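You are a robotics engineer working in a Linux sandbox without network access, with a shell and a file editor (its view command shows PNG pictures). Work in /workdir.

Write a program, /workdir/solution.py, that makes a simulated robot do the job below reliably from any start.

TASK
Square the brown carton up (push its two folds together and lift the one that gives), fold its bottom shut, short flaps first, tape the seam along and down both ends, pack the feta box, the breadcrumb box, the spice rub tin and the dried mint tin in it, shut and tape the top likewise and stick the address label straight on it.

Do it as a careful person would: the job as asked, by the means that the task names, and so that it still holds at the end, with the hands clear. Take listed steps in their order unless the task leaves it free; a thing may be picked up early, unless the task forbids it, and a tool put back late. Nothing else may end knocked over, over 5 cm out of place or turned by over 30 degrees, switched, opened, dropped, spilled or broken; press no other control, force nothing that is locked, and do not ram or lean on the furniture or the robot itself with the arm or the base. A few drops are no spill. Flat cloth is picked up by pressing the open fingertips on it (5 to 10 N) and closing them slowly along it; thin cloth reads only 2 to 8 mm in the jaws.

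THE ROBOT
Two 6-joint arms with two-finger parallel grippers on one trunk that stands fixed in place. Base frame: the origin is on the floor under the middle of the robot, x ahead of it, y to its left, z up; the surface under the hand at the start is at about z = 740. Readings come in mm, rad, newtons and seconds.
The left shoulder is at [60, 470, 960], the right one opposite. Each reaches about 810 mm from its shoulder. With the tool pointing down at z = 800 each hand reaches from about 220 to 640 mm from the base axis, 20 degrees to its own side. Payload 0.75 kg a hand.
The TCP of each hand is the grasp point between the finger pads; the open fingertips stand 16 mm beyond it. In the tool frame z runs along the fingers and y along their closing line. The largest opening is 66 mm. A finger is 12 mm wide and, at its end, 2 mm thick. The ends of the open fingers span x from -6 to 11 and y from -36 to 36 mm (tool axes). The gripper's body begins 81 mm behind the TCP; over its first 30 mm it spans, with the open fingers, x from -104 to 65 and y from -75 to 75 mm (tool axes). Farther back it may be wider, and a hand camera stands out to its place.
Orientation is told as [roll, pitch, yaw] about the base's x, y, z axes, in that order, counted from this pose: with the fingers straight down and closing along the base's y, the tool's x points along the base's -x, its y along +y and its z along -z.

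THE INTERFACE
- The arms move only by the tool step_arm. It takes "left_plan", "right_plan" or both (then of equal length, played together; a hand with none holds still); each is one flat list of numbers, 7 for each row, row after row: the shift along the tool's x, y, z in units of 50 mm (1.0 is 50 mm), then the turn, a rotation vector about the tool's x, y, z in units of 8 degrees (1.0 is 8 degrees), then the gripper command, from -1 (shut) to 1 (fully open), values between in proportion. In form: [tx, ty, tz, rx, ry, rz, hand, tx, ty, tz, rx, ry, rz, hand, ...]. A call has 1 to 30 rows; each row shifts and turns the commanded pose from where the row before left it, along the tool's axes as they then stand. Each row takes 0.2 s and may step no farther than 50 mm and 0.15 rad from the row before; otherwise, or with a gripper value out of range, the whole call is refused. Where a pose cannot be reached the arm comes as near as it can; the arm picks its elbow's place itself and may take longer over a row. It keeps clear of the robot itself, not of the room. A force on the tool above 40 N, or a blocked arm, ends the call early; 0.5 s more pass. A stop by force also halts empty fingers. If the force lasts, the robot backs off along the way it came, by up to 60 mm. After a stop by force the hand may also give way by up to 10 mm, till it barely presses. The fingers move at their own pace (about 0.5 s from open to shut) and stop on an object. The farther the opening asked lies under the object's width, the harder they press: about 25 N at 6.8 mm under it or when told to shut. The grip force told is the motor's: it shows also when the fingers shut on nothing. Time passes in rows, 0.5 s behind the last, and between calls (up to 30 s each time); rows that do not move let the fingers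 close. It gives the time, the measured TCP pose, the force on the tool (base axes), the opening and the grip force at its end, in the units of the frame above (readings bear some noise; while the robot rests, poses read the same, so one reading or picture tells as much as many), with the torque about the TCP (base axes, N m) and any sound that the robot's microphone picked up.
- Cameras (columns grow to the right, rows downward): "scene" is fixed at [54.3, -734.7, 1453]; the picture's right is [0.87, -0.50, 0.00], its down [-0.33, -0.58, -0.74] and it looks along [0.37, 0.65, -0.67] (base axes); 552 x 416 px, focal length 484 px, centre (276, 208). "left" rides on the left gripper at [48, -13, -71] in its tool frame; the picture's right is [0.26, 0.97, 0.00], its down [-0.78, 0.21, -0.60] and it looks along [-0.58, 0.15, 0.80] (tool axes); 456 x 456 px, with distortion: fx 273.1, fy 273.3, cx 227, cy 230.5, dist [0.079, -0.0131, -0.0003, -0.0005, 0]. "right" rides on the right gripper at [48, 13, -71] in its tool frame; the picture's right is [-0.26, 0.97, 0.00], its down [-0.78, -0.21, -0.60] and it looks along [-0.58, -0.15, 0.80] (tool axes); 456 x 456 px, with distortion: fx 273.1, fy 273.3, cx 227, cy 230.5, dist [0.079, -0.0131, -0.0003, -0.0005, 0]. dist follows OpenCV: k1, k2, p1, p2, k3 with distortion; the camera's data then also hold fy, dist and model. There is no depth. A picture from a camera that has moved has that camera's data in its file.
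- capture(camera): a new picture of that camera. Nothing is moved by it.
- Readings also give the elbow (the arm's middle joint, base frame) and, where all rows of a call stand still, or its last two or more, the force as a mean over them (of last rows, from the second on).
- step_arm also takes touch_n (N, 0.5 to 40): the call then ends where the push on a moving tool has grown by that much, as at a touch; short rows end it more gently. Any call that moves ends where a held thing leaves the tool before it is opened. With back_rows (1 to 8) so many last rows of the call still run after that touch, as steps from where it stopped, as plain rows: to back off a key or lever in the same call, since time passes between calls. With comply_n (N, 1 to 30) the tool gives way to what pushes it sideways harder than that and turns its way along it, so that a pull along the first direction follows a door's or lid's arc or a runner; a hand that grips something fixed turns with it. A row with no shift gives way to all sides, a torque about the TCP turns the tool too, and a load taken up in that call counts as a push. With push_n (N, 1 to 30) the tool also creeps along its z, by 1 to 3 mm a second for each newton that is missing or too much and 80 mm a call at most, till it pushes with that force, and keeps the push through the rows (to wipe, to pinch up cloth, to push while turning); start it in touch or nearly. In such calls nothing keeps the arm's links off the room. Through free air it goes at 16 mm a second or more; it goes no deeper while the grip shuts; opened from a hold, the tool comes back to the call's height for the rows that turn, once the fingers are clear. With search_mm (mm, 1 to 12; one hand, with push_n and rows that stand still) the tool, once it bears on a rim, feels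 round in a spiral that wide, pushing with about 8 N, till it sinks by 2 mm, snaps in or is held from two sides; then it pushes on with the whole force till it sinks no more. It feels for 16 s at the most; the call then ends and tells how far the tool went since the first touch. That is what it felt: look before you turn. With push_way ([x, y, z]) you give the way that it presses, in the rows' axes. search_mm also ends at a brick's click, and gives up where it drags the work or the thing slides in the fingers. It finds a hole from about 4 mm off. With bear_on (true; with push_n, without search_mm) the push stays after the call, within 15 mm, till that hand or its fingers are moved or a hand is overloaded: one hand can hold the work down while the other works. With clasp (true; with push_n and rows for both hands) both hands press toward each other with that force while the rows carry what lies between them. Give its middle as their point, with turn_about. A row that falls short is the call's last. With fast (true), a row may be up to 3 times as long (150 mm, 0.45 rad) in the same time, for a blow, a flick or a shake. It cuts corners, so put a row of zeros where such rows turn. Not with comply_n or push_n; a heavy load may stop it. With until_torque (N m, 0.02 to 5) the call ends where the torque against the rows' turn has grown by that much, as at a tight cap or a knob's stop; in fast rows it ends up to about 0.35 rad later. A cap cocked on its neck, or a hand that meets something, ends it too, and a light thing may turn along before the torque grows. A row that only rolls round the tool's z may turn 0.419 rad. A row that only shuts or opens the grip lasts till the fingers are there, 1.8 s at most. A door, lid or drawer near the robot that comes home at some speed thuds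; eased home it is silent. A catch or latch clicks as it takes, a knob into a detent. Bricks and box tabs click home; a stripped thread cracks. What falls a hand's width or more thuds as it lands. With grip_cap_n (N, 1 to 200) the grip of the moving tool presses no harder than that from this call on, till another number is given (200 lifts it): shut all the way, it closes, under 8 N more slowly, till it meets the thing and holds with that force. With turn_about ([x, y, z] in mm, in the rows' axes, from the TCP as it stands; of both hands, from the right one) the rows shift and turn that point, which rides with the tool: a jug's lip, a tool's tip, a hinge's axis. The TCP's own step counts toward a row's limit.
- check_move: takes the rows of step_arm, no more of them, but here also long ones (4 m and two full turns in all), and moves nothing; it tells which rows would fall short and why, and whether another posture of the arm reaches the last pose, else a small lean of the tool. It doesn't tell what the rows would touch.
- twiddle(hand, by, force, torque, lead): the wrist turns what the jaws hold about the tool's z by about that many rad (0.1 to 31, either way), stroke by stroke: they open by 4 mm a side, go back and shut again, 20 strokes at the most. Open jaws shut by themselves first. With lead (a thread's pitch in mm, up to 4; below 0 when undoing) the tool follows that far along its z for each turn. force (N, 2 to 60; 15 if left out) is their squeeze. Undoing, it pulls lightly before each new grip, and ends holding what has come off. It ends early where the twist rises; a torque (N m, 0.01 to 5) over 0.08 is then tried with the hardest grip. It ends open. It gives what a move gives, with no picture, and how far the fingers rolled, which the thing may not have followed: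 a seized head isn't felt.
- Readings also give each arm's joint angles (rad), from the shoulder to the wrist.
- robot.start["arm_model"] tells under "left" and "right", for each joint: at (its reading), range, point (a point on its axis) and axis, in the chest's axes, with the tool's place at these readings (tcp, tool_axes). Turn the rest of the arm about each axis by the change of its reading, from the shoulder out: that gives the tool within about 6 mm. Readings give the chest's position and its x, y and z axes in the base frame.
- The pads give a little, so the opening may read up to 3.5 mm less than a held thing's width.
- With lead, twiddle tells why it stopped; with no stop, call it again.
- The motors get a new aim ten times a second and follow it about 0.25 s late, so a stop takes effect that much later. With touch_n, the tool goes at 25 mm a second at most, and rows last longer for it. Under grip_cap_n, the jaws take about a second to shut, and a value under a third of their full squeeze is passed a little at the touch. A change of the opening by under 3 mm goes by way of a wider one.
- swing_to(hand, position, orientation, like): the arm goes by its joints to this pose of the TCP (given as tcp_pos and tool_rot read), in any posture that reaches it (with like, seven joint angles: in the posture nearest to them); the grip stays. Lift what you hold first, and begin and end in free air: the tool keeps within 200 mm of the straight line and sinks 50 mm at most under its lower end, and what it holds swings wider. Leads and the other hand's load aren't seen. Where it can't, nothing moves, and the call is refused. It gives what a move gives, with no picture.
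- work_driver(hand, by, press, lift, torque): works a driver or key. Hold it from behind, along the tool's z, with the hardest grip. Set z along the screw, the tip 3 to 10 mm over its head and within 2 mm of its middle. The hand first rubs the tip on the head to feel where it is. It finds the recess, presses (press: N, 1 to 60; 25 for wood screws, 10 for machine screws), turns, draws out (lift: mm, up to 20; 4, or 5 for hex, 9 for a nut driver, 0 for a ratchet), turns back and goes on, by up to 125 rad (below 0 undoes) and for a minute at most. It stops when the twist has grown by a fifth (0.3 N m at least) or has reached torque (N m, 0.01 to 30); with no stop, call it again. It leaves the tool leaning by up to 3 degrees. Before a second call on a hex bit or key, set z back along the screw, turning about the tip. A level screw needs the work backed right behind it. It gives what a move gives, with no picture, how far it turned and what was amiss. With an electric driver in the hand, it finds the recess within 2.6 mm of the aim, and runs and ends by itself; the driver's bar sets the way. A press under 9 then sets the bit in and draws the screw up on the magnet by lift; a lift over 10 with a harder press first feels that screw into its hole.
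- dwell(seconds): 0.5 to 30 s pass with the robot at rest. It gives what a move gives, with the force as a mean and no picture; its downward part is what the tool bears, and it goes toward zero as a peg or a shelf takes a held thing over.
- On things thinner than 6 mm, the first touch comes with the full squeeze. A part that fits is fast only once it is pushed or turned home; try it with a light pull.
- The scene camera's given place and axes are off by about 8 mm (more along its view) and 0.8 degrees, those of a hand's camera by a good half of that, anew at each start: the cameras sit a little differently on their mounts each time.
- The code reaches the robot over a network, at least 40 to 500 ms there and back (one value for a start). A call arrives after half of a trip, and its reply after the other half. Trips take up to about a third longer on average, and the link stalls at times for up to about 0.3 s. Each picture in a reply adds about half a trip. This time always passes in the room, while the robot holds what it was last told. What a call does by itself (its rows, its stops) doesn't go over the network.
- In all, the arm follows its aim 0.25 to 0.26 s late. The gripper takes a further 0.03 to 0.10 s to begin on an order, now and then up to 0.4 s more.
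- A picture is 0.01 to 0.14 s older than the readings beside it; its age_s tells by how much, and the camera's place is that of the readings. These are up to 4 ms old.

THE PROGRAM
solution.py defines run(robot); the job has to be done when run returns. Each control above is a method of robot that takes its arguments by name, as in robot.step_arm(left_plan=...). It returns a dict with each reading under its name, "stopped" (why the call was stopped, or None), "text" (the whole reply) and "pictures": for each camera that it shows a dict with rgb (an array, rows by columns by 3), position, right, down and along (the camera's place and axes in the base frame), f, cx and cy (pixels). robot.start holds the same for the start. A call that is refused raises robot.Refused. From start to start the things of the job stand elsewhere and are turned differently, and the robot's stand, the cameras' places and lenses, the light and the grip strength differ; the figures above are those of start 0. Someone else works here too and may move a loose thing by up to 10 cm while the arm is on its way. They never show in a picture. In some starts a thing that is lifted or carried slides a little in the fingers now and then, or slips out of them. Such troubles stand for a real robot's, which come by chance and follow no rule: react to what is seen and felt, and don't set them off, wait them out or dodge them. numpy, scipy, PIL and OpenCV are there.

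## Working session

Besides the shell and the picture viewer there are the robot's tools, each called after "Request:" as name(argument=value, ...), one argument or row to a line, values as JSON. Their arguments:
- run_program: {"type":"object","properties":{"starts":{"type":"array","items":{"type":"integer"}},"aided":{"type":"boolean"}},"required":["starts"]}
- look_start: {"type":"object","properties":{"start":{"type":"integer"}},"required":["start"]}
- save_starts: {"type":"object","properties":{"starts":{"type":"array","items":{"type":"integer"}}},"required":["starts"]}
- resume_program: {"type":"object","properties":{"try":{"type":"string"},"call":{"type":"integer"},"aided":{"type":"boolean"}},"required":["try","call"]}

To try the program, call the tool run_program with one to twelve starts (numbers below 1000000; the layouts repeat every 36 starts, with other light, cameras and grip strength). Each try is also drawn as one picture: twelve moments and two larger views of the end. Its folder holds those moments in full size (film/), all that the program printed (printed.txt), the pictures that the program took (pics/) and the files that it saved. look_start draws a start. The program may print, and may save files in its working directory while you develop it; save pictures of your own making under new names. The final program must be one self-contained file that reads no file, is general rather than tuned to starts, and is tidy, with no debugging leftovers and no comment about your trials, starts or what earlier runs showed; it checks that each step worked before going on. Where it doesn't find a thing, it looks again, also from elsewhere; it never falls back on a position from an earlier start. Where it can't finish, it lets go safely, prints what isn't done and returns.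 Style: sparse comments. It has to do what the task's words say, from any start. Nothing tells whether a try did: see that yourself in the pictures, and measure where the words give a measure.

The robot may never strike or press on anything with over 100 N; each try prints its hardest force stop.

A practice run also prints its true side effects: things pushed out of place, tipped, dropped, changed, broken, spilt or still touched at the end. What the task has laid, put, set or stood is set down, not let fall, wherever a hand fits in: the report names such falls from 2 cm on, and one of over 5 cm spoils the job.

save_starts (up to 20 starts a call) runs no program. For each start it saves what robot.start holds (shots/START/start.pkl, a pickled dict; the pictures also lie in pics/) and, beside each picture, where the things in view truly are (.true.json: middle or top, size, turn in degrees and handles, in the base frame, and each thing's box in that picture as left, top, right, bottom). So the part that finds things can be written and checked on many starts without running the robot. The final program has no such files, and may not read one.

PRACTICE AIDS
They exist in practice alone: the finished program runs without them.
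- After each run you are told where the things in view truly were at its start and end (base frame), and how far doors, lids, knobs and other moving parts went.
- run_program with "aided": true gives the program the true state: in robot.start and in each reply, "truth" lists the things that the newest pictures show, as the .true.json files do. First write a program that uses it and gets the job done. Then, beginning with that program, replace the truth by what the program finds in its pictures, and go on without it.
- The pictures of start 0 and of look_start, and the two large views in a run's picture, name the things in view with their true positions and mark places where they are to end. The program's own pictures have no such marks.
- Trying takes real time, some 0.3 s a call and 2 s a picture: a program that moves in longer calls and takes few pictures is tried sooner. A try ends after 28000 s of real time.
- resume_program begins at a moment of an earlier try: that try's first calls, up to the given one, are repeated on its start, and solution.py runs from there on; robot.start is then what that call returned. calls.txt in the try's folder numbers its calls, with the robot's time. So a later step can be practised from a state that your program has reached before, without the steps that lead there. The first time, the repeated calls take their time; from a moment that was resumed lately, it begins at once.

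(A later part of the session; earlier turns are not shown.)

Request:
run_program(
  starts=[190,197,200,202,205,207,209,211,213,214],
  aided=true,
)

```text
start 190: the program ran to its end; ended at 1168 s after 531 calls; force stops 0; side effects: none; picture: runs/074_start190/film.png
truly, at the start (base frame, mm): brown carton middle [420.0, -121.0, 742.0], turned -71.0 degrees; feta box middle [411.0, 109.0, 766.0], turned -178.0 degrees; brown carton inside top [377.0, -136.0, 823.0], turned -71.0 degrees; breadcrumb box middle [407.0, 205.0, 768.0], turned -178.0 degrees; spice rub tin middle [301.0, 105.0, 767.0], turned 92.0 degrees; dried mint tin middle [297.0, 201.0, 769.0], turned 92.0 degrees; address label middle [572.0, 143.0, 815.0], turned -95.0 degrees; brown carton left bottom flap middle [325.0, -117.0, 748.0], turned to 0.0 degrees (shut 90.0, open 0.0); brown carton front bottom flap middle [333.0, -151.0, 742.0], turned to 0.0 degrees (shut 90.0, open 0.0); goods board middle [361.0, 155.0, 744.0], turned 92.0 degrees; brown carton left wall middle [408.0, -88.0, 748.0], turned to 2.0 degrees (shut 90.0, open 0.0); brown carton back bottom flap middle [386.0, -302.0, 751.0], turned to 0.0 degrees (shut 90.0, open 0.0); brown carton left top flap middle [491.0, -59.0, 748.0], turned to 0.0 degrees (shut 90.0, open 0.0); brown carton front top flap middle [506.0, -91.0, 742.0], turned to 0.0 degrees (shut 90.0, open 0.0); brown carton back wall middle [472.0, -272.0, 751.0], turned to 178.0 degrees (shut 90.0, open 0.0); brown carton right bottom flap middle [401.0, -334.0, 745.0], turned to -0.0 degrees (shut 90.0, open 0.0)
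truly, at the end (base frame, mm): brown carton middle [455.0, -168.0, 792.0], turned -52.0 degrees; address label middle [365.0, -242.0, 845.0], turned -143.0 degrees; brown carton right top flap middle [438.0, -280.0, 839.0], turned to 90.0 degrees (shut 90.0, open 0.0); brown carton back top flap middle [361.0, -247.0, 843.0], turned to 90.3 degrees (shut 90.0, open 0.0); brown carton front top flap middle [423.0, -193.0, 843.0], turned to 90.2 degrees (shut 90.0, open 0.0); brown carton back wall middle [329.0, -272.0, 792.0], turned to 91.4 degrees (shut 90.0, open 0.0); brown carton right wall middle [464.0, -312.0, 792.0], turned to 88.6 degrees (shut 90.0, open 0.0); brown carton left top flap middle [346.0, -159.0, 839.0], turned to 90.0 degrees (shut 90.0, open 0.0); red tape gun middle [475.0, -486.0, 769.0], turned 16.0 degrees; brown carton left wall middle [320.0, -128.0, 792.0], turned to 88.6 degrees (shut 90.0, open 0.0); goods board middle [361.0, 155.0, 744.0], turned 92.0 degrees
truly, parts that move: brown carton left bottom flap turns from 90 (shut) to 0 (open) degrees: 0 at the start, 0 to 143.7 on the way, 89.8 at the end; brown carton front bottom flap turns from 90 (shut) to 0 (open) degrees: 0 at the start, 0 to 90.3 on the way, 90 at the end; brown carton left wall turns from 90 (shut) to 0 (open) degrees: 2 at the start, 2 to 135 on the way, 88.6 at the end; brown carton back bottom flap turns from 90 (shut) to 0 (open) degrees: 0 at the start, 0 to 90.3 on the way, 90 at the end; brown carton left top flap turns from 90 (shut) to 0 (open) degrees: 0 at the start, 0 to 143.6 on the way, 90 at the end; brown carton front top flap turns from 90 (shut) to 0 (open) degrees: 0 at the start, -94.9 to 90.3 on the way, 90.2 at the end; brown carton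 back wall turns from 90 (shut) to 0 (open) degrees: 178 at the start, 45 to 178 on the way, 91.4 at the end; brown carton right bottom flap turns from 90 (shut) to 0 (open) degrees: -0 at the start, -0 to 144.3 on the way, 89.8 at the end
D9@528/1160s

start 197: the program ran to its end; ended at 1253 s after 635 calls; force stops 0; side effects: none; picture: runs/074_start197/film.png
truly, at the start (base frame, mm): brown carton middle [490.0, -151.0, 742.0], turned -111.0 degrees; feta box middle [459.0, 255.0, 766.0], turned -78.0 degrees; brown carton inside top [449.0, -134.0, 823.0], turned -111.0 degrees; breadcrumb box middle [366.0, 234.0, 768.0], turned -78.0 degrees; spice rub tin middle [483.0, 148.0, 767.0], turned -168.0 degrees; dried mint tin middle [390.0, 127.0, 769.0], turned -168.0 degrees; address label middle [642.0, 87.0, 815.0], turned -85.0 degrees; goods board middle [423.0, 198.0, 744.0], turned -168.0 degrees; brown carton front bottom flap middle [405.0, -117.0, 742.0], turned to 0.0 degrees (shut 90.0, open 0.0); brown carton left bottom flap middle [422.0, -86.0, 748.0], turned to 0.0 degrees (shut 90.0, open 0.0); brown carton back bottom flap middle [347.0, -266.0, 751.0], turned to 0.0 degrees (shut 90.0, open 0.0); brown carton right bottom flap middle [338.0, -300.0, 745.0], turned to -0.0 degrees (shut 90.0, open 0.0); brown carton left wall middle [503.0, -118.0, 748.0], turned to 2.0 degrees (shut 90.0, open 0.0); brown carton back wall middle [432.0, -300.0, 751.0], turned to 178.0 degrees (shut 90.0, open 0.0); brown carton right wall middle [419.0, -332.0, 745.0], turned to 2.0 degrees (shut 90.0, open 0.0)
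truly, at the end (base frame, mm): brown carton middle [458.0, -171.0, 792.0], turned -52.0 degrees; address label middle [365.0, -246.0, 845.0], turned -141.0 degrees; brown carton right top flap middle [442.0, -283.0, 839.0], turned to 90.0 degrees (shut 90.0, open 0.0); brown carton back top flap middle [364.0, -250.0, 843.0], turned to 90.3 degrees (shut 90.0, open 0.0); brown carton front top flap middle [427.0, -196.0, 843.0], turned to 90.2 degrees (shut 90.0, open 0.0); brown carton back wall middle [332.0, -275.0, 792.0], turned to 91.2 degrees (shut 90.0, open 0.0); brown carton right wall middle [468.0, -314.0, 792.0], turned to 88.8 degrees (shut 90.0, open 0.0); brown carton left top flap middle [349.0, -163.0, 839.0], turned to 90.0 degrees (shut 90.0, open 0.0); red tape gun middle [461.0, -527.0, 769.0], turned -5.0 degrees; brown carton left wall middle [323.0, -131.0, 792.0], turned to 88.8 degrees (shut 90.0, open 0.0); goods board middle [423.0, 198.0, 744.0], turned -168.0 degrees
truly, parts that move: brown carton front bottom flap turns from 90 (shut) to 0 (open) degrees: 0 at the start, 0 to 90.3 on the way, 90 at the end; brown carton left bottom flap turns from 90 (shut) to 0 (open) degrees: 0 at the start, 0 to 144.9 on the way, 89.8 at the end; brown carton back bottom flap turns from 90 (shut) to 0 (open) degrees: 0 at the start, -0.8 to 90.4 on the way, 90 at the end; brown carton right bottom flap turns from 90 (shut) to 0 (open) degrees: -0 at the start, -0 to 143.5 on the way, 89.8 at the end; brown carton left wall turns from 90 (shut) to 0 (open) degrees: 2 at the start, 2 to 135 on the way, 88.8 at the end; brown carton back wall turns from 90 (shut) to 0 (open) degrees: 178 at the start, 45 to 178 on the way, 91.2 at the end; brown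 carton right wall turns from 90 (shut) to 0 (open) degrees: 2 at the start, 2 to 135 on the way, 88.8 at the end; brown carton right top flap turns from 90 (shut) to 0 (open) degrees: -0 at the start, -0 to 143.8 on the way, 90 at the end
167 STOP ['run_route']
Trouble: stopped in row 15 (right hand): the held thing left the tool; the commanded pose is now the measured one
D9@632/1246s

start 200: the program ran to its end; ended at 1178 s after 638 calls; force stops 0; side effects: none; picture: runs/074_start200/film.png
truly, at the start (base frame, mm): brown carton middle [462.0, -103.0, 742.0], turned -93.0 degrees; feta box middle [426.0, 320.0, 766.0], turned -87.0 degrees; brown carton inside top [418.0, -101.0, 823.0], turned -93.0 degrees; breadcrumb box middle [331.0, 314.0, 768.0], turned -87.0 degrees; spice rub tin middle [433.0, 210.0, 767.0], turned -177.0 degrees; dried mint tin middle [337.0, 204.0, 769.0], turned -177.0 degrees; address label middle [588.0, 90.0, 815.0], turned -88.0 degrees; brown carton left bottom flap middle [376.0, -64.0, 748.0], turned to 0.0 degrees (shut 90.0, open 0.0); brown carton front bottom flap middle [371.0, -99.0, 742.0], turned to 0.0 degrees (shut 90.0, open 0.0); goods board middle [381.0, 269.0, 744.0], turned -177.0 degrees; brown carton back bottom flap middle [364.0, -259.0, 751.0], turned to 0.0 degrees (shut 90.0, open 0.0); brown carton left wall middle [464.0, -68.0, 748.0], turned to 2.0 degrees (shut 90.0, open 0.0); brown carton back wall middle [455.0, -263.0, 751.0], turned to 178.0 degrees (shut 90.0, open 0.0); brown carton left top flap middle [551.0, -72.0, 748.0], turned to 0.0 degrees (shut 90.0, open 0.0); brown carton front top flap middle [553.0, -107.0, 742.0], turned to 0.0 degrees (shut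 90.0, open 0.0); label feeder middle [614.0, 91.0, 777.0], turned -88.0 degrees
truly, at the end (base frame, mm): brown carton middle [461.0, -177.0, 792.0], turned -55.0 degrees; address label middle [420.0, -210.0, 845.0], turned -144.0 degrees; brown carton right top flap middle [438.0, -288.0, 839.0], turned to 90.0 degrees (shut 90.0, open 0.0); brown carton back top flap middle [362.0, -250.0, 843.0], turned to 90.0 degrees (shut 90.0, open 0.0); brown carton front top flap middle [428.0, -201.0, 843.0], turned to 90.3 degrees (shut 90.0, open 0.0); brown carton back wall middle [328.0, -273.0, 792.0], turned to 91.2 degrees (shut 90.0, open 0.0); brown carton right wall middle [461.0, -321.0, 792.0], turned to 88.8 degrees (shut 90.0, open 0.0); brown carton left top flap middle [352.0, -162.0, 839.0], turned to 90.0 degrees (shut 90.0, open 0.0); red tape gun middle [427.0, -510.0, 769.0], turned -24.0 degrees; goods board middle [381.0, 269.0, 744.0], turned -177.0 degrees; brown carton left wall middle [328.0, -130.0, 792.0], turned to 88.8 degrees (shut 90.0, open 0.0)
truly, parts that move: brown carton left bottom flap turns from 90 (shut) to 0 (open) degrees: 0 at the start, -0.4 to 143.7 on the way, 89.8 at the end; brown carton front bottom flap turns from 90 (shut) to 0 (open) degrees: 0 at the start, 0 to 90.3 on the way, 90 at the end; brown carton back bottom flap turns from 90 (shut) to 0 (open) degrees: 0 at the start, -0.6 to 90.3 on the way, 90 at the end; brown carton left wall turns from 90 (shut) to 0 (open) degrees: 2 at the start, 2 to 135 on the way, 88.8 at the end; brown carton back wall turns from 90 (shut) to 0 (open) degrees: 178 at the start, 45 to 178 on the way, 91.2 at the end; brown carton left top flap turns from 90 (shut) to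 0 (open) degrees: 0 at the start, -0.8 to 143.8 on the way, 90 at the end; brown carton front top flap turns from 90 (shut) to 0 (open) degrees: 0 at the start, -93.6 to 90.3 on the way, 90.3 at the end; brown carton back top flap turns from 90 (shut) to 0 (open) degrees: 0 at the start, -88.2 to 90.3 on the way, 90 at the end
Trouble: the fold did not give
Trouble: the fold did not give
93 STOP ['withdraw']
Trouble: the dried mint tin does not show where it was
D9@635/1172s

start 202: the program ran to its end; ended at 1332 s after 561 calls; force stops 0; side effects: none; picture: runs/074_start202/film.png
truly, at the start (base frame, mm): brown carton middle [445.0, -181.0, 742.0], turned -79.0 degrees; feta box middle [323.0, 254.0, 766.0], turned 4.0 degrees; brown carton inside top [401.0, -190.0, 823.0], turned -79.0 degrees; breadcrumb box middle [330.0, 158.0, 768.0], turned 4.0 degrees; spice rub tin middle [433.0, 262.0, 767.0], turned -86.0 degrees; dried mint tin middle [440.0, 166.0, 769.0], turned -86.0 degrees; address label middle [582.0, 83.0, 815.0], turned -85.0 degrees; brown carton left bottom flap middle [353.0, -163.0, 748.0], turned to 0.0 degrees (shut 90.0, open 0.0); brown carton front bottom flap middle [356.0, -199.0, 742.0], turned to 0.0 degrees (shut 90.0, open 0.0); goods board middle [375.0, 209.0, 744.0], turned -86.0 degrees; brown carton left wall middle [438.0, -147.0, 748.0], turned to 2.0 degrees (shut 90.0, open 0.0); brown carton back bottom flap middle [386.0, -356.0, 751.0], turned to 0.0 degrees (shut 90.0, open 0.0); brown carton back wall middle [476.0, -338.0, 751.0], turned to 178.0 degrees (shut 90.0, open 0.0); brown carton left top flap middle [524.0, -130.0, 748.0], turned to 0.0 degrees (shut 90.0, open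 0.0); brown carton right bottom flap middle [397.0, -389.0, 745.0], turned to -0.0 degrees (shut 90.0, open 0.0); brown carton front top flap middle [535.0, -163.0, 742.0], turned to 0.0 degrees (shut 90.0, open 0.0)
truly, at the end (base frame, mm): brown carton middle [449.0, -166.0, 792.0], turned -54.0 degrees; address label middle [352.0, -237.0, 845.0], turned -143.0 degrees; brown carton right top flap middle [429.0, -278.0, 839.0], turned to 90.0 degrees (shut 90.0, open 0.0); brown carton back top flap middle [352.0, -242.0, 843.0], turned to 90.3 degrees (shut 90.0, open 0.0); brown carton front top flap middle [416.0, -190.0, 843.0], turned to 90.2 degrees (shut 90.0, open 0.0); brown carton right wall middle [454.0, -310.0, 792.0], turned to 88.6 degrees (shut 90.0, open 0.0); brown carton back wall middle [319.0, -266.0, 792.0], turned to 91.4 degrees (shut 90.0, open 0.0); brown carton left top flap middle [340.0, -154.0, 839.0], turned to 90.0 degrees (shut 90.0, open 0.0); goods board middle [375.0, 209.0, 744.0], turned -86.0 degrees; red tape gun middle [458.0, -587.0, 769.0], turned 2.0 degrees; brown carton left wall middle [315.0, -122.0, 792.0], turned to 88.6 degrees (shut 90.0, open 0.0)
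truly, parts that move: brown carton left bottom flap turns from 90 (shut) to 0 (open) degrees: 0 at the start, 0 to 144.7 on the way, 89.8 at the end; brown carton front bottom flap turns from 90 (shut) to 0 (open) degrees: 0 at the start, 0 to 90.3 on the way, 90 at the end; brown carton left wall turns from 90 (shut) to 0 (open) degrees: 2 at the start, 2 to 135 on the way, 88.6 at the end; brown carton back bottom flap turns from 90 (shut) to 0 (open) degrees: 0 at the start, 0 to 90.3 on the way, 90 at the end; brown carton back wall turns from 90 (shut) to 0 (open) degrees: 178 at the start, 45 to 178 on the way, 91.4 at the end; brown carton left top flap turns from 90 (shut) to 0 (open) degrees: 0 at the start, 0 to 143.8 on the way, 90 at the end; brown carton right bottom flap turns from 90 (shut) to 0 (open) degrees: -0 at the start, -0 to 143.8 on the way, 89.8 at the end; brown carton front top flap turns from 90 (shut) to 0 (open) degrees: 0 at the start, -94.9 to 90.3 on the way, 90.2 at the end
Trouble: the spice rub tin does not show where it was
D9@558/1322s

start 205: the program ran to its end; ended at 916 s after 418 calls; force stops 0; side effects: none; picture: runs/074_start205/film.png
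truly, at the start (base frame, mm): brown carton middle [460.0, -163.0, 742.0], turned -90.0 degrees; feta box middle [443.0, 239.0, 766.0], turned -92.0 degrees; brown carton inside top [415.0, -163.0, 823.0], turned -90.0 degrees; breadcrumb box middle [347.0, 243.0, 768.0], turned -92.0 degrees; spice rub tin middle [439.0, 129.0, 767.0], turned 178.0 degrees; dried mint tin middle [343.0, 133.0, 769.0], turned 178.0 degrees; address label middle [581.0, 60.0, 815.0], turned -90.0 degrees; brown carton front bottom flap middle [368.0, -163.0, 742.0], turned to 0.0 degrees (shut 90.0, open 0.0); brown carton left bottom flap middle [372.0, -128.0, 748.0], turned to 0.0 degrees (shut 90.0, open 0.0); goods board middle [393.0, 193.0, 744.0], turned 178.0 degrees; brown carton left wall middle [459.0, -128.0, 748.0], turned to 2.0 degrees (shut 90.0, open 0.0); brown carton back bottom flap middle [369.0, -323.0, 751.0], turned to 0.0 degrees (shut 90.0, open 0.0); brown carton back wall middle [460.0, -323.0, 751.0], turned to 178.0 degrees (shut 90.0, open 0.0); brown carton right bottom flap middle [373.0, -358.0, 745.0], turned to -0.0 degrees (shut 90.0, open 0.0); brown carton right wall middle [461.0, -358.0, 745.0], turned to 2.0 degrees (shut 90.0, open 0.0); brown carton left top flap middle [547.0, -127.0, 748.0], turned to 0.0 degrees (shut 90.0, open 0.0)
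truly, at the end (base frame, mm): brown carton middle [448.0, -172.0, 792.0], turned -53.0 degrees; feta box middle [359.0, -9.0, 758.0], turned -135.0 degrees; brown carton inside top [382.0, -221.0, 748.0], turned -53.0 degrees; breadcrumb box middle [355.0, -240.0, 764.0], turned 37.0 degrees; spice rub tin middle [420.0, -191.0, 763.0], turned 154.0 degrees; dried mint tin middle [421.0, -192.0, 803.0], turned -175.0 degrees; address label middle [581.0, 60.0, 815.0], turned -90.0 degrees; brown carton right top flap middle [453.0, -316.0, 880.0], turned to -0.0 degrees (shut 90.0, open 0.0); brown carton back top flap middle [292.0, -291.0, 868.0], turned to -52.2 degrees (shut 90.0, open 0.0); brown carton right wall middle [452.0, -316.0, 792.0], turned to 88.8 degrees (shut 90.0, open 0.0); brown carton back wall middle [318.0, -272.0, 792.0], turned to 91.2 degrees (shut 90.0, open 0.0); brown carton left top flap middle [313.0, -128.0, 880.0], turned to -0.0 degrees (shut 90.0, open 0.0); brown carton front top flap middle [474.0, -152.0, 866.0], turned to -55.3 degrees (shut 90.0, open 0.0); brown carton right bottom flap middle [428.0, -284.0, 746.0], turned to 89.9 degrees (shut 90.0, open 0.0); brown carton back bottom flap middle [351.0, -248.0, 742.0], turned to 90.1 degrees (shut 90.0, open 0.0); goods board middle [393.0, 193.0, 744.0], turned 178.0 degrees
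truly, parts that move: brown carton front bottom flap turns from 90 (shut) to 0 (open) degrees: 0 at the start, 0 to 90.3 on the way, 90.1 at the end; brown carton left bottom flap turns from 90 (shut) to 0 (open) degrees: 0 at the start, 0 to 144.4 on the way, 89.9 at the end; brown carton left wall turns from 90 (shut) to 0 (open) degrees: 2 at the start, 2 to 135 on the way, 88.8 at the end; brown carton back bottom flap turns from 90 (shut) to 0 (open) degrees: 0 at the start, 0 to 90.4 on the way, 90.1 at the end; brown carton back wall turns from 90 (shut) to 0 (open) degrees: 178 at the start, 45 to 178 on the way, 91.2 at the end; brown carton right bottom flap turns from 90 (shut) to 0 (open) degrees: -0 at the start, -0 to 143.2 on the way, 89.9 at the end; brown carton right wall turns from 90 (shut) to 0 (open) degrees: 2 at the start, 2 to 135 on the way, 88.8 at the end; brown carton left top flap turns from 90 (shut) to 0 (open) degrees: 0 at the start, 0 to 0 on the way, -0 at the end
Trouble: the feta box does not show where it was
415 FAILED the feta box is out of reach ['fill', 'pack_all']

start 207: the program ran to its end; ended at 1176 s after 542 calls; force stops 0; side effects: none; picture: runs/074_start207/film.png
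truly, at the start (base frame, mm): brown carton middle [444.0, -98.0, 742.0], turned -106.0 degrees; feta box middle [443.0, 182.0, 766.0], turned -175.0 degrees; brown carton inside top [401.0, -86.0, 823.0], turned -106.0 degrees; breadcrumb box middle [435.0, 277.0, 768.0], turned -175.0 degrees; spice rub tin middle [333.0, 172.0, 767.0], turned 95.0 degrees; dried mint tin middle [325.0, 268.0, 769.0], turned 95.0 degrees; address label middle [579.0, 158.0, 815.0], turned -97.0 degrees; goods board middle [391.0, 226.0, 744.0], turned 95.0 degrees; brown carton left bottom flap middle [370.0, -41.0, 748.0], turned to 0.0 degrees (shut 90.0, open 0.0); brown carton front bottom flap middle [356.0, -73.0, 742.0], turned to 0.0 degrees (shut 90.0, open 0.0); label feeder middle [604.0, 155.0, 777.0], turned -97.0 degrees; brown carton back bottom flap middle [313.0, -227.0, 751.0], turned to 0.0 degrees (shut 90.0, open 0.0); brown carton left wall middle [454.0, -64.0, 748.0], turned to 2.0 degrees (shut 90.0, open 0.0); brown carton right bottom flap middle [307.0, -262.0, 745.0], turned to -0.0 degrees (shut 90.0, open 0.0); brown carton back wall middle [401.0, -252.0, 751.0], turned to 178.0 degrees (shut 90.0, open 0.0); brown carton right wall middle [391.0, -286.0, 745.0], turned to 2.0 degrees (shut 90.0, open 0.0)
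truly, at the end (base frame, mm): brown carton middle [452.0, -166.0, 792.0], turned -53.0 degrees; address label middle [356.0, -239.0, 845.0], turned -142.0 degrees; brown carton right top flap middle [432.0, -278.0, 839.0], turned to 90.0 degrees (shut 90.0, open 0.0); brown carton back top flap middle [355.0, -242.0, 843.0], turned to 90.3 degrees (shut 90.0, open 0.0); brown carton front top flap middle [419.0, -190.0, 843.0], turned to 90.2 degrees (shut 90.0, open 0.0); brown carton right wall middle [457.0, -310.0, 792.0], turned to 88.7 degrees (shut 90.0, open 0.0); brown carton back wall middle [323.0, -267.0, 792.0], turned to 91.4 degrees (shut 90.0, open 0.0); brown carton left top flap middle [342.0, -155.0, 839.0], turned to 90.0 degrees (shut 90.0, open 0.0); red tape gun middle [469.0, -491.0, 769.0], turned 14.0 degrees; goods board middle [391.0, 226.0, 744.0], turned 95.0 degrees; brown carton left wall middle [317.0, -123.0, 792.0], turned to 88.7 degrees (shut 90.0, open 0.0)
truly, parts that move: brown carton left bottom flap turns from 90 (shut) to 0 (open) degrees: 0 at the start, 0 to 144.5 on the way, 89.8 at the end; brown carton front bottom flap turns from 90 (shut) to 0 (open) degrees: 0 at the start, 0 to 90.3 on the way, 90 at the end; brown carton back bottom flap turns from 90 (shut) to 0 (open) degrees: 0 at the start, 0 to 90.3 on the way, 90 at the end; brown carton left wall turns from 90 (shut) to 0 (open) degrees: 2 at the start, 2 to 135 on the way, 88.7 at the end; brown carton right bottom flap turns from 90 (shut) to 0 (open) degrees: -0 at the start, -0 to 144.1 on the way, 89.8 at the end; brown carton back wall turns from 90 (shut) to 0 (open) degrees: 178 at the start, 45 to 178 on the way, 91.4 at the end; brown carton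 right wall turns from 90 (shut) to 0 (open) degrees: 2 at the start, 2 to 135 on the way, 88.7 at the end; brown carton right top flap turns from 90 (shut) to 0 (open) degrees: -0 at the start, -0 to 143.8 on the way, 90 at the end
270 STOP ['pick_up']
Trouble: stopped in row 4 (left hand): the held thing left the tool; the commanded pose is now the measured one
465 SOUND ['start_tape'] rip, snap, rip
466 SOUND ['start_tape'] snap, rip
D9@539/1168s

start 209: the program ran to its end; ended at 1152 s after 588 calls; force stops 0; side effects: none; picture: runs/074_start209/film.png
truly, at the start (base frame, mm): brown carton middle [461.0, -258.0, 742.0], turned -78.0 degrees; feta box middle [360.0, 63.0, 766.0], turned -3.0 degrees; brown carton inside top [417.0, -267.0, 823.0], turned -78.0 degrees; breadcrumb box middle [354.0, -33.0, 768.0], turned -3.0 degrees; spice rub tin middle [470.0, 57.0, 767.0], turned -93.0 degrees; dried mint tin middle [464.0, -39.0, 769.0], turned -93.0 degrees; address label middle [591.0, -29.0, 815.0], turned -112.0 degrees; goods board middle [405.0, 12.0, 744.0], turned -93.0 degrees; brown carton front bottom flap middle [372.0, -277.0, 742.0], turned to 0.0 degrees (shut 90.0, open 0.0); brown carton left bottom flap middle [368.0, -242.0, 748.0], turned to 0.0 degrees (shut 90.0, open 0.0); brown carton back bottom flap middle [405.0, -433.0, 751.0], turned to 0.0 degrees (shut 90.0, open 0.0); brown carton left wall middle [453.0, -223.0, 748.0], turned to 2.0 degrees (shut 90.0, open 0.0); brown carton right bottom flap middle [417.0, -467.0, 745.0], turned to -0.0 degrees (shut 90.0, open 0.0); brown carton back wall middle [495.0, -414.0, 751.0], turned to 178.0 degrees (shut 90.0, open 0.0); brown carton right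 wall middle [502.0, -448.0, 745.0], turned to 2.0 degrees (shut 90.0, open 0.0); brown carton left top flap middle [539.0, -205.0, 748.0], turned to 0.0 degrees (shut 90.0, open 0.0)
truly, at the end (base frame, mm): brown carton middle [438.0, -206.0, 792.0], turned -51.0 degrees; address label middle [401.0, -237.0, 845.0], turned -140.0 degrees; brown carton right top flap middle [422.0, -318.0, 839.0], turned to 90.0 degrees (shut 90.0, open 0.0); brown carton back top flap middle [344.0, -285.0, 843.0], turned to 90.0 degrees (shut 90.0, open 0.0); brown carton front top flap middle [406.0, -231.0, 843.0], turned to 90.3 degrees (shut 90.0, open 0.0); brown carton right wall middle [448.0, -350.0, 792.0], turned to 88.5 degrees (shut 90.0, open 0.0); brown carton back wall middle [312.0, -311.0, 792.0], turned to 91.5 degrees (shut 90.0, open 0.0); brown carton left top flap middle [328.0, -198.0, 839.0], turned to 90.0 degrees (shut 90.0, open 0.0); brown carton left wall middle [302.0, -167.0, 792.0], turned to 88.5 degrees (shut 90.0, open 0.0); red tape gun middle [474.0, -613.0, 769.0], turned -6.0 degrees
truly, parts that move: brown carton front bottom flap turns from 90 (shut) to 0 (open) degrees: 0 at the start, -0.1 to 90.3 on the way, 90 at the end; brown carton left bottom flap turns from 90 (shut) to 0 (open) degrees: 0 at the start, 0 to 143.5 on the way, 89.7 at the end; brown carton back bottom flap turns from 90 (shut) to 0 (open) degrees: 0 at the start, -3.4 to 90.3 on the way, 90 at the end; brown carton left wall turns from 90 (shut) to 0 (open) degrees: 2 at the start, 2 to 135 on the way, 88.5 at the end; brown carton right bottom flap turns from 90 (shut) to 0 (open) degrees: -0 at the start, -0.2 to 144.3 on the way, 89.8 at the end; brown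 carton back wall turns from 90 (shut) to 0 (open) degrees: 178 at the start, 45 to 178 on the way, 91.5 at the end; brown carton right wall turns from 90 (shut) to 0 (open) degrees: 2 at the start, 2 to 135 on the way, 88.5 at the end; brown carton left top flap turns from 90 (shut) to 0 (open) degrees: 0 at the start, 0 to 144.2 on the way, 90 at the end
D9@585/1145s

start 211: the program ran to its end; ended at 1181 s after 561 calls; force stops 0; side effects: none; picture: runs/074_start211/film.png
truly, at the start (base frame, mm): brown carton middle [401.0, -180.0, 742.0], turned -63.0 degrees; feta box middle [428.0, 270.0, 766.0], turned -97.0 degrees; brown carton inside top [361.0, -200.0, 823.0], turned -63.0 degrees; breadcrumb box middle [332.0, 283.0, 768.0], turned -97.0 degrees; spice rub tin middle [414.0, 161.0, 767.0], turned 173.0 degrees; dried mint tin middle [318.0, 173.0, 769.0], turned 173.0 degrees; address label middle [562.0, 28.0, 815.0], turned -87.0 degrees; goods board middle [374.0, 229.0, 744.0], turned 173.0 degrees; brown carton left wall middle [384.0, -149.0, 748.0], turned to 2.0 degrees (shut 90.0, open 0.0); brown carton left bottom flap middle [307.0, -189.0, 748.0], turned to 0.0 degrees (shut 90.0, open 0.0); brown carton front bottom flap middle [320.0, -222.0, 742.0], turned to 0.0 degrees (shut 90.0, open 0.0); brown carton left top flap middle [462.0, -109.0, 748.0], turned to 0.0 degrees (shut 90.0, open 0.0); brown carton front top flap middle [482.0, -138.0, 742.0], turned to 0.0 degrees (shut 90.0, open 0.0); label feeder middle [588.0, 29.0, 777.0], turned -87.0 degrees; brown carton back wall middle [474.0, -322.0, 751.0], turned to 178.0 degrees (shut 90.0, open 0.0); brown carton back bottom flap middle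 [393.0, -364.0, 751.0], turned to 0.0 degrees (shut 90.0, open 0.0)
truly, at the end (base frame, mm): brown carton middle [459.0, -166.0, 792.0], turned -53.0 degrees; address label middle [367.0, -239.0, 845.0], turned -142.0 degrees; brown carton right top flap middle [440.0, -278.0, 839.0], turned to 90.0 degrees (shut 90.0, open 0.0); brown carton back top flap middle [363.0, -243.0, 843.0], turned to 90.3 degrees (shut 90.0, open 0.0); brown carton front top flap middle [426.0, -190.0, 843.0], turned to 90.2 degrees (shut 90.0, open 0.0); brown carton right wall middle [465.0, -310.0, 792.0], turned to 88.5 degrees (shut 90.0, open 0.0); brown carton back wall middle [330.0, -268.0, 792.0], turned to 91.5 degrees (shut 90.0, open 0.0); brown carton left top flap middle [349.0, -155.0, 839.0], turned to 90.0 degrees (shut 90.0, open 0.0); goods board middle [374.0, 229.0, 744.0], turned 173.0 degrees; red tape gun middle [481.0, -553.0, 769.0], turned 18.0 degrees; brown carton left wall middle [324.0, -124.0, 792.0], turned to 88.5 degrees (shut 90.0, open 0.0)
truly, parts that move: brown carton left wall turns from 90 (shut) to 0 (open) degrees: 2 at the start, 2 to 135.1 on the way, 88.5 at the end; brown carton left bottom flap turns from 90 (shut) to 0 (open) degrees: 0 at the start, 0 to 143.7 on the way, 89.8 at the end; brown carton front bottom flap turns from 90 (shut) to 0 (open) degrees: 0 at the start, 0 to 90.3 on the way, 90 at the end; brown carton left top flap turns from 90 (shut) to 0 (open) degrees: 0 at the start, 0 to 144.1 on the way, 90 at the end; brown carton front top flap turns from 90 (shut) to 0 (open) degrees: 0 at the start, -95.9 to 90.3 on the way, 90.2 at the end; brown carton back wall turns from 90 (shut) to 0 (open) degrees: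 178 at the start, 45 to 178 on the way, 91.5 at the end; brown carton back bottom flap turns from 90 (shut) to 0 (open) degrees: 0 at the start, 0 to 90.4 on the way, 90 at the end; brown carton right bottom flap turns from 90 (shut) to 0 (open) degrees: -0 at the start, -0 to 144.3 on the way, 89.8 at the end
Trouble: the feta box does not show where it was
D9@558/1173s

start 213: the program ran to its end; ended at 1052 s after 541 calls; force stops 0; side effects: none; picture: runs/074_start213/film.png
truly, at the start (base frame, mm): brown carton middle [423.0, -79.0, 742.0], turned -64.0 degrees; feta box middle [340.0, 174.0, 766.0], turned 84.0 degrees; brown carton inside top [383.0, -98.0, 823.0], turned -64.0 degrees; breadcrumb box middle [436.0, 165.0, 768.0], turned 84.0 degrees; spice rub tin middle [351.0, 284.0, 767.0], turned -6.0 degrees; dried mint tin middle [446.0, 274.0, 769.0], turned -6.0 degrees; address label middle [588.0, 173.0, 815.0], turned -70.0 degrees; brown carton left bottom flap middle [329.0, -86.0, 748.0], turned to 0.0 degrees (shut 90.0, open 0.0); brown carton front bottom flap middle [341.0, -119.0, 742.0], turned to 0.0 degrees (shut 90.0, open 0.0); brown carton left wall middle [407.0, -47.0, 748.0], turned to 2.0 degrees (shut 90.0, open 0.0); goods board middle [393.0, 217.0, 744.0], turned -6.0 degrees; brown carton left top flap middle [485.0, -8.0, 748.0], turned to 0.0 degrees (shut 90.0, open 0.0); brown carton back bottom flap middle [411.0, -262.0, 751.0], turned to 0.0 degrees (shut 90.0, open 0.0); brown carton front top flap middle [504.0, -38.0, 742.0], turned to 0.0 degrees (shut 90.0, open 0.0); brown carton back wall middle [493.0, -222.0, 751.0], turned to 178.0 degrees (shut 90.0, open 0.0); brown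 carton right bottom flap middle [431.0, -292.0, 745.0], turned to -0.0 degrees (shut 90.0, open 0.0)
truly, at the end (base frame, mm): brown carton middle [453.0, -164.0, 792.0], turned -53.0 degrees; address label middle [362.0, -239.0, 845.0], turned -143.0 degrees; brown carton right top flap middle [435.0, -277.0, 839.0], turned to 90.0 degrees (shut 90.0, open 0.0); brown carton back top flap middle [358.0, -242.0, 843.0], turned to 90.3 degrees (shut 90.0, open 0.0); brown carton front top flap middle [421.0, -189.0, 843.0], turned to 90.2 degrees (shut 90.0, open 0.0); brown carton right wall middle [460.0, -308.0, 792.0], turned to 88.6 degrees (shut 90.0, open 0.0); brown carton back wall middle [325.0, -266.0, 792.0], turned to 91.4 degrees (shut 90.0, open 0.0); brown carton left top flap middle [344.0, -154.0, 839.0], turned to 90.0 degrees (shut 90.0, open 0.0); red tape gun middle [425.0, -470.0, 769.0], turned -26.0 degrees; goods board middle [393.0, 217.0, 744.0], turned -6.0 degrees; brown carton left wall middle [319.0, -122.0, 792.0], turned to 88.6 degrees (shut 90.0, open 0.0)
truly, parts that move: brown carton left bottom flap turns from 90 (shut) to 0 (open) degrees: 0 at the start, 0 to 144.1 on the way, 89.8 at the end; brown carton front bottom flap turns from 90 (shut) to 0 (open) degrees: 0 at the start, 0 to 90.3 on the way, 90 at the end; brown carton left wall turns from 90 (shut) to 0 (open) degrees: 2 at the start, 2 to 135 on the way, 88.6 at the end; brown carton left top flap turns from 90 (shut) to 0 (open) degrees: 0 at the start, 0 to 144.3 on the way, 90 at the end; brown carton back bottom flap turns from 90 (shut) to 0 (open) degrees: 0 at the start, 0 to 90.3 on the way, 90 at the end; brown carton front top flap turns from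 90 (shut) to 0 (open) degrees: 0 at the start, -94.2 to 90.3 on the way, 90.2 at the end; brown carton back wall turns from 90 (shut) to 0 (open) degrees: 178 at the start, 45 to 178 on the way, 91.4 at the end; brown carton right bottom flap turns from 90 (shut) to 0 (open) degrees: -0 at the start, -0 to 144 on the way, 89.8 at the end
D9@538/1046s

start 214: the program ran to its end; ended at 1141 s after 567 calls; force stops 0; side effects: none; picture: runs/074_start214/film.png
truly, at the start (base frame, mm): brown carton middle [409.0, -137.0, 742.0], turned -103.0 degrees; feta box middle [322.0, 155.0, 766.0], turned 6.0 degrees; brown carton inside top [366.0, -127.0, 823.0], turned -103.0 degrees; breadcrumb box middle [332.0, 59.0, 768.0], turned 6.0 degrees; spice rub tin middle [431.0, 166.0, 767.0], turned -84.0 degrees; dried mint tin middle [441.0, 70.0, 769.0], turned -84.0 degrees; address label middle [573.0, 33.0, 815.0], turned -85.0 degrees; brown carton left bottom flap middle [332.0, -83.0, 748.0], turned to 0.0 degrees (shut 90.0, open 0.0); brown carton front bottom flap middle [320.0, -116.0, 742.0], turned to 0.0 degrees (shut 90.0, open 0.0); brown carton left wall middle [417.0, -103.0, 748.0], turned to 2.0 degrees (shut 90.0, open 0.0); goods board middle [375.0, 112.0, 744.0], turned -84.0 degrees; brown carton back bottom flap middle [284.0, -272.0, 751.0], turned to 0.0 degrees (shut 90.0, open 0.0); brown carton back wall middle [373.0, -293.0, 751.0], turned to 178.0 degrees (shut 90.0, open 0.0); brown carton left top flap middle [502.0, -123.0, 748.0], turned to 0.0 degrees (shut 90.0, open 0.0); brown carton front top flap middle [498.0, -158.0, 742.0], turned to 0.0 degrees (shut 90.0, open 0.0); brown carton right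 bottom flap middle [279.0, -307.0, 745.0], turned to -0.0 degrees (shut 90.0, open 0.0)
truly, at the end (base frame, mm): brown carton middle [457.0, -173.0, 792.0], turned -53.0 degrees; address label middle [360.0, -245.0, 845.0], turned -142.0 degrees; brown carton right top flap middle [437.0, -284.0, 839.0], turned to 89.9 degrees (shut 90.0, open 0.0); brown carton back top flap middle [360.0, -249.0, 843.0], turned to 90.2 degrees (shut 90.0, open 0.0); brown carton front top flap middle [425.0, -197.0, 843.0], turned to 90.2 degrees (shut 90.0, open 0.0); brown carton back wall middle [328.0, -273.0, 792.0], turned to 91.1 degrees (shut 90.0, open 0.0); brown carton right wall middle [462.0, -316.0, 792.0], turned to 88.9 degrees (shut 90.0, open 0.0); brown carton left top flap middle [347.0, -161.0, 839.0], turned to 89.9 degrees (shut 90.0, open 0.0); red tape gun middle [418.0, -518.0, 769.0], turned 0.0 degrees; brown carton left wall middle [322.0, -129.0, 792.0], turned to 88.9 degrees (shut 90.0, open 0.0); goods board middle [375.0, 112.0, 744.0], turned -84.0 degrees
truly, parts that move: brown carton left bottom flap turns from 90 (shut) to 0 (open) degrees: 0 at the start, 0 to 143.2 on the way, 89.8 at the end; brown carton front bottom flap turns from 90 (shut) to 0 (open) degrees: 0 at the start, 0 to 90.3 on the way, 90 at the end; brown carton left wall turns from 90 (shut) to 0 (open) degrees: 2 at the start, 2 to 135 on the way, 88.9 at the end; brown carton back bottom flap turns from 90 (shut) to 0 (open) degrees: 0 at the start, 0 to 90.3 on the way, 90 at the end; brown carton back wall turns from 90 (shut) to 0 (open) degrees: 178 at the start, 45 to 178 on the way, 91.1 at the end; brown carton left top flap turns from 90 (shut) to 0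 (open) degrees: 0 at the start, 0 to 143.3 on the way, 89.9 at the end; brown carton front top flap turns from 90 (shut) to 0 (open) degrees: 0 at the start, -95 to 90.3 on the way, 90.2 at the end; brown carton right bottom flap turns from 90 (shut) to 0 (open) degrees: -0 at the start, -0 to 144.4 on the way, 89.8 at the end
D9@564/1134s
```

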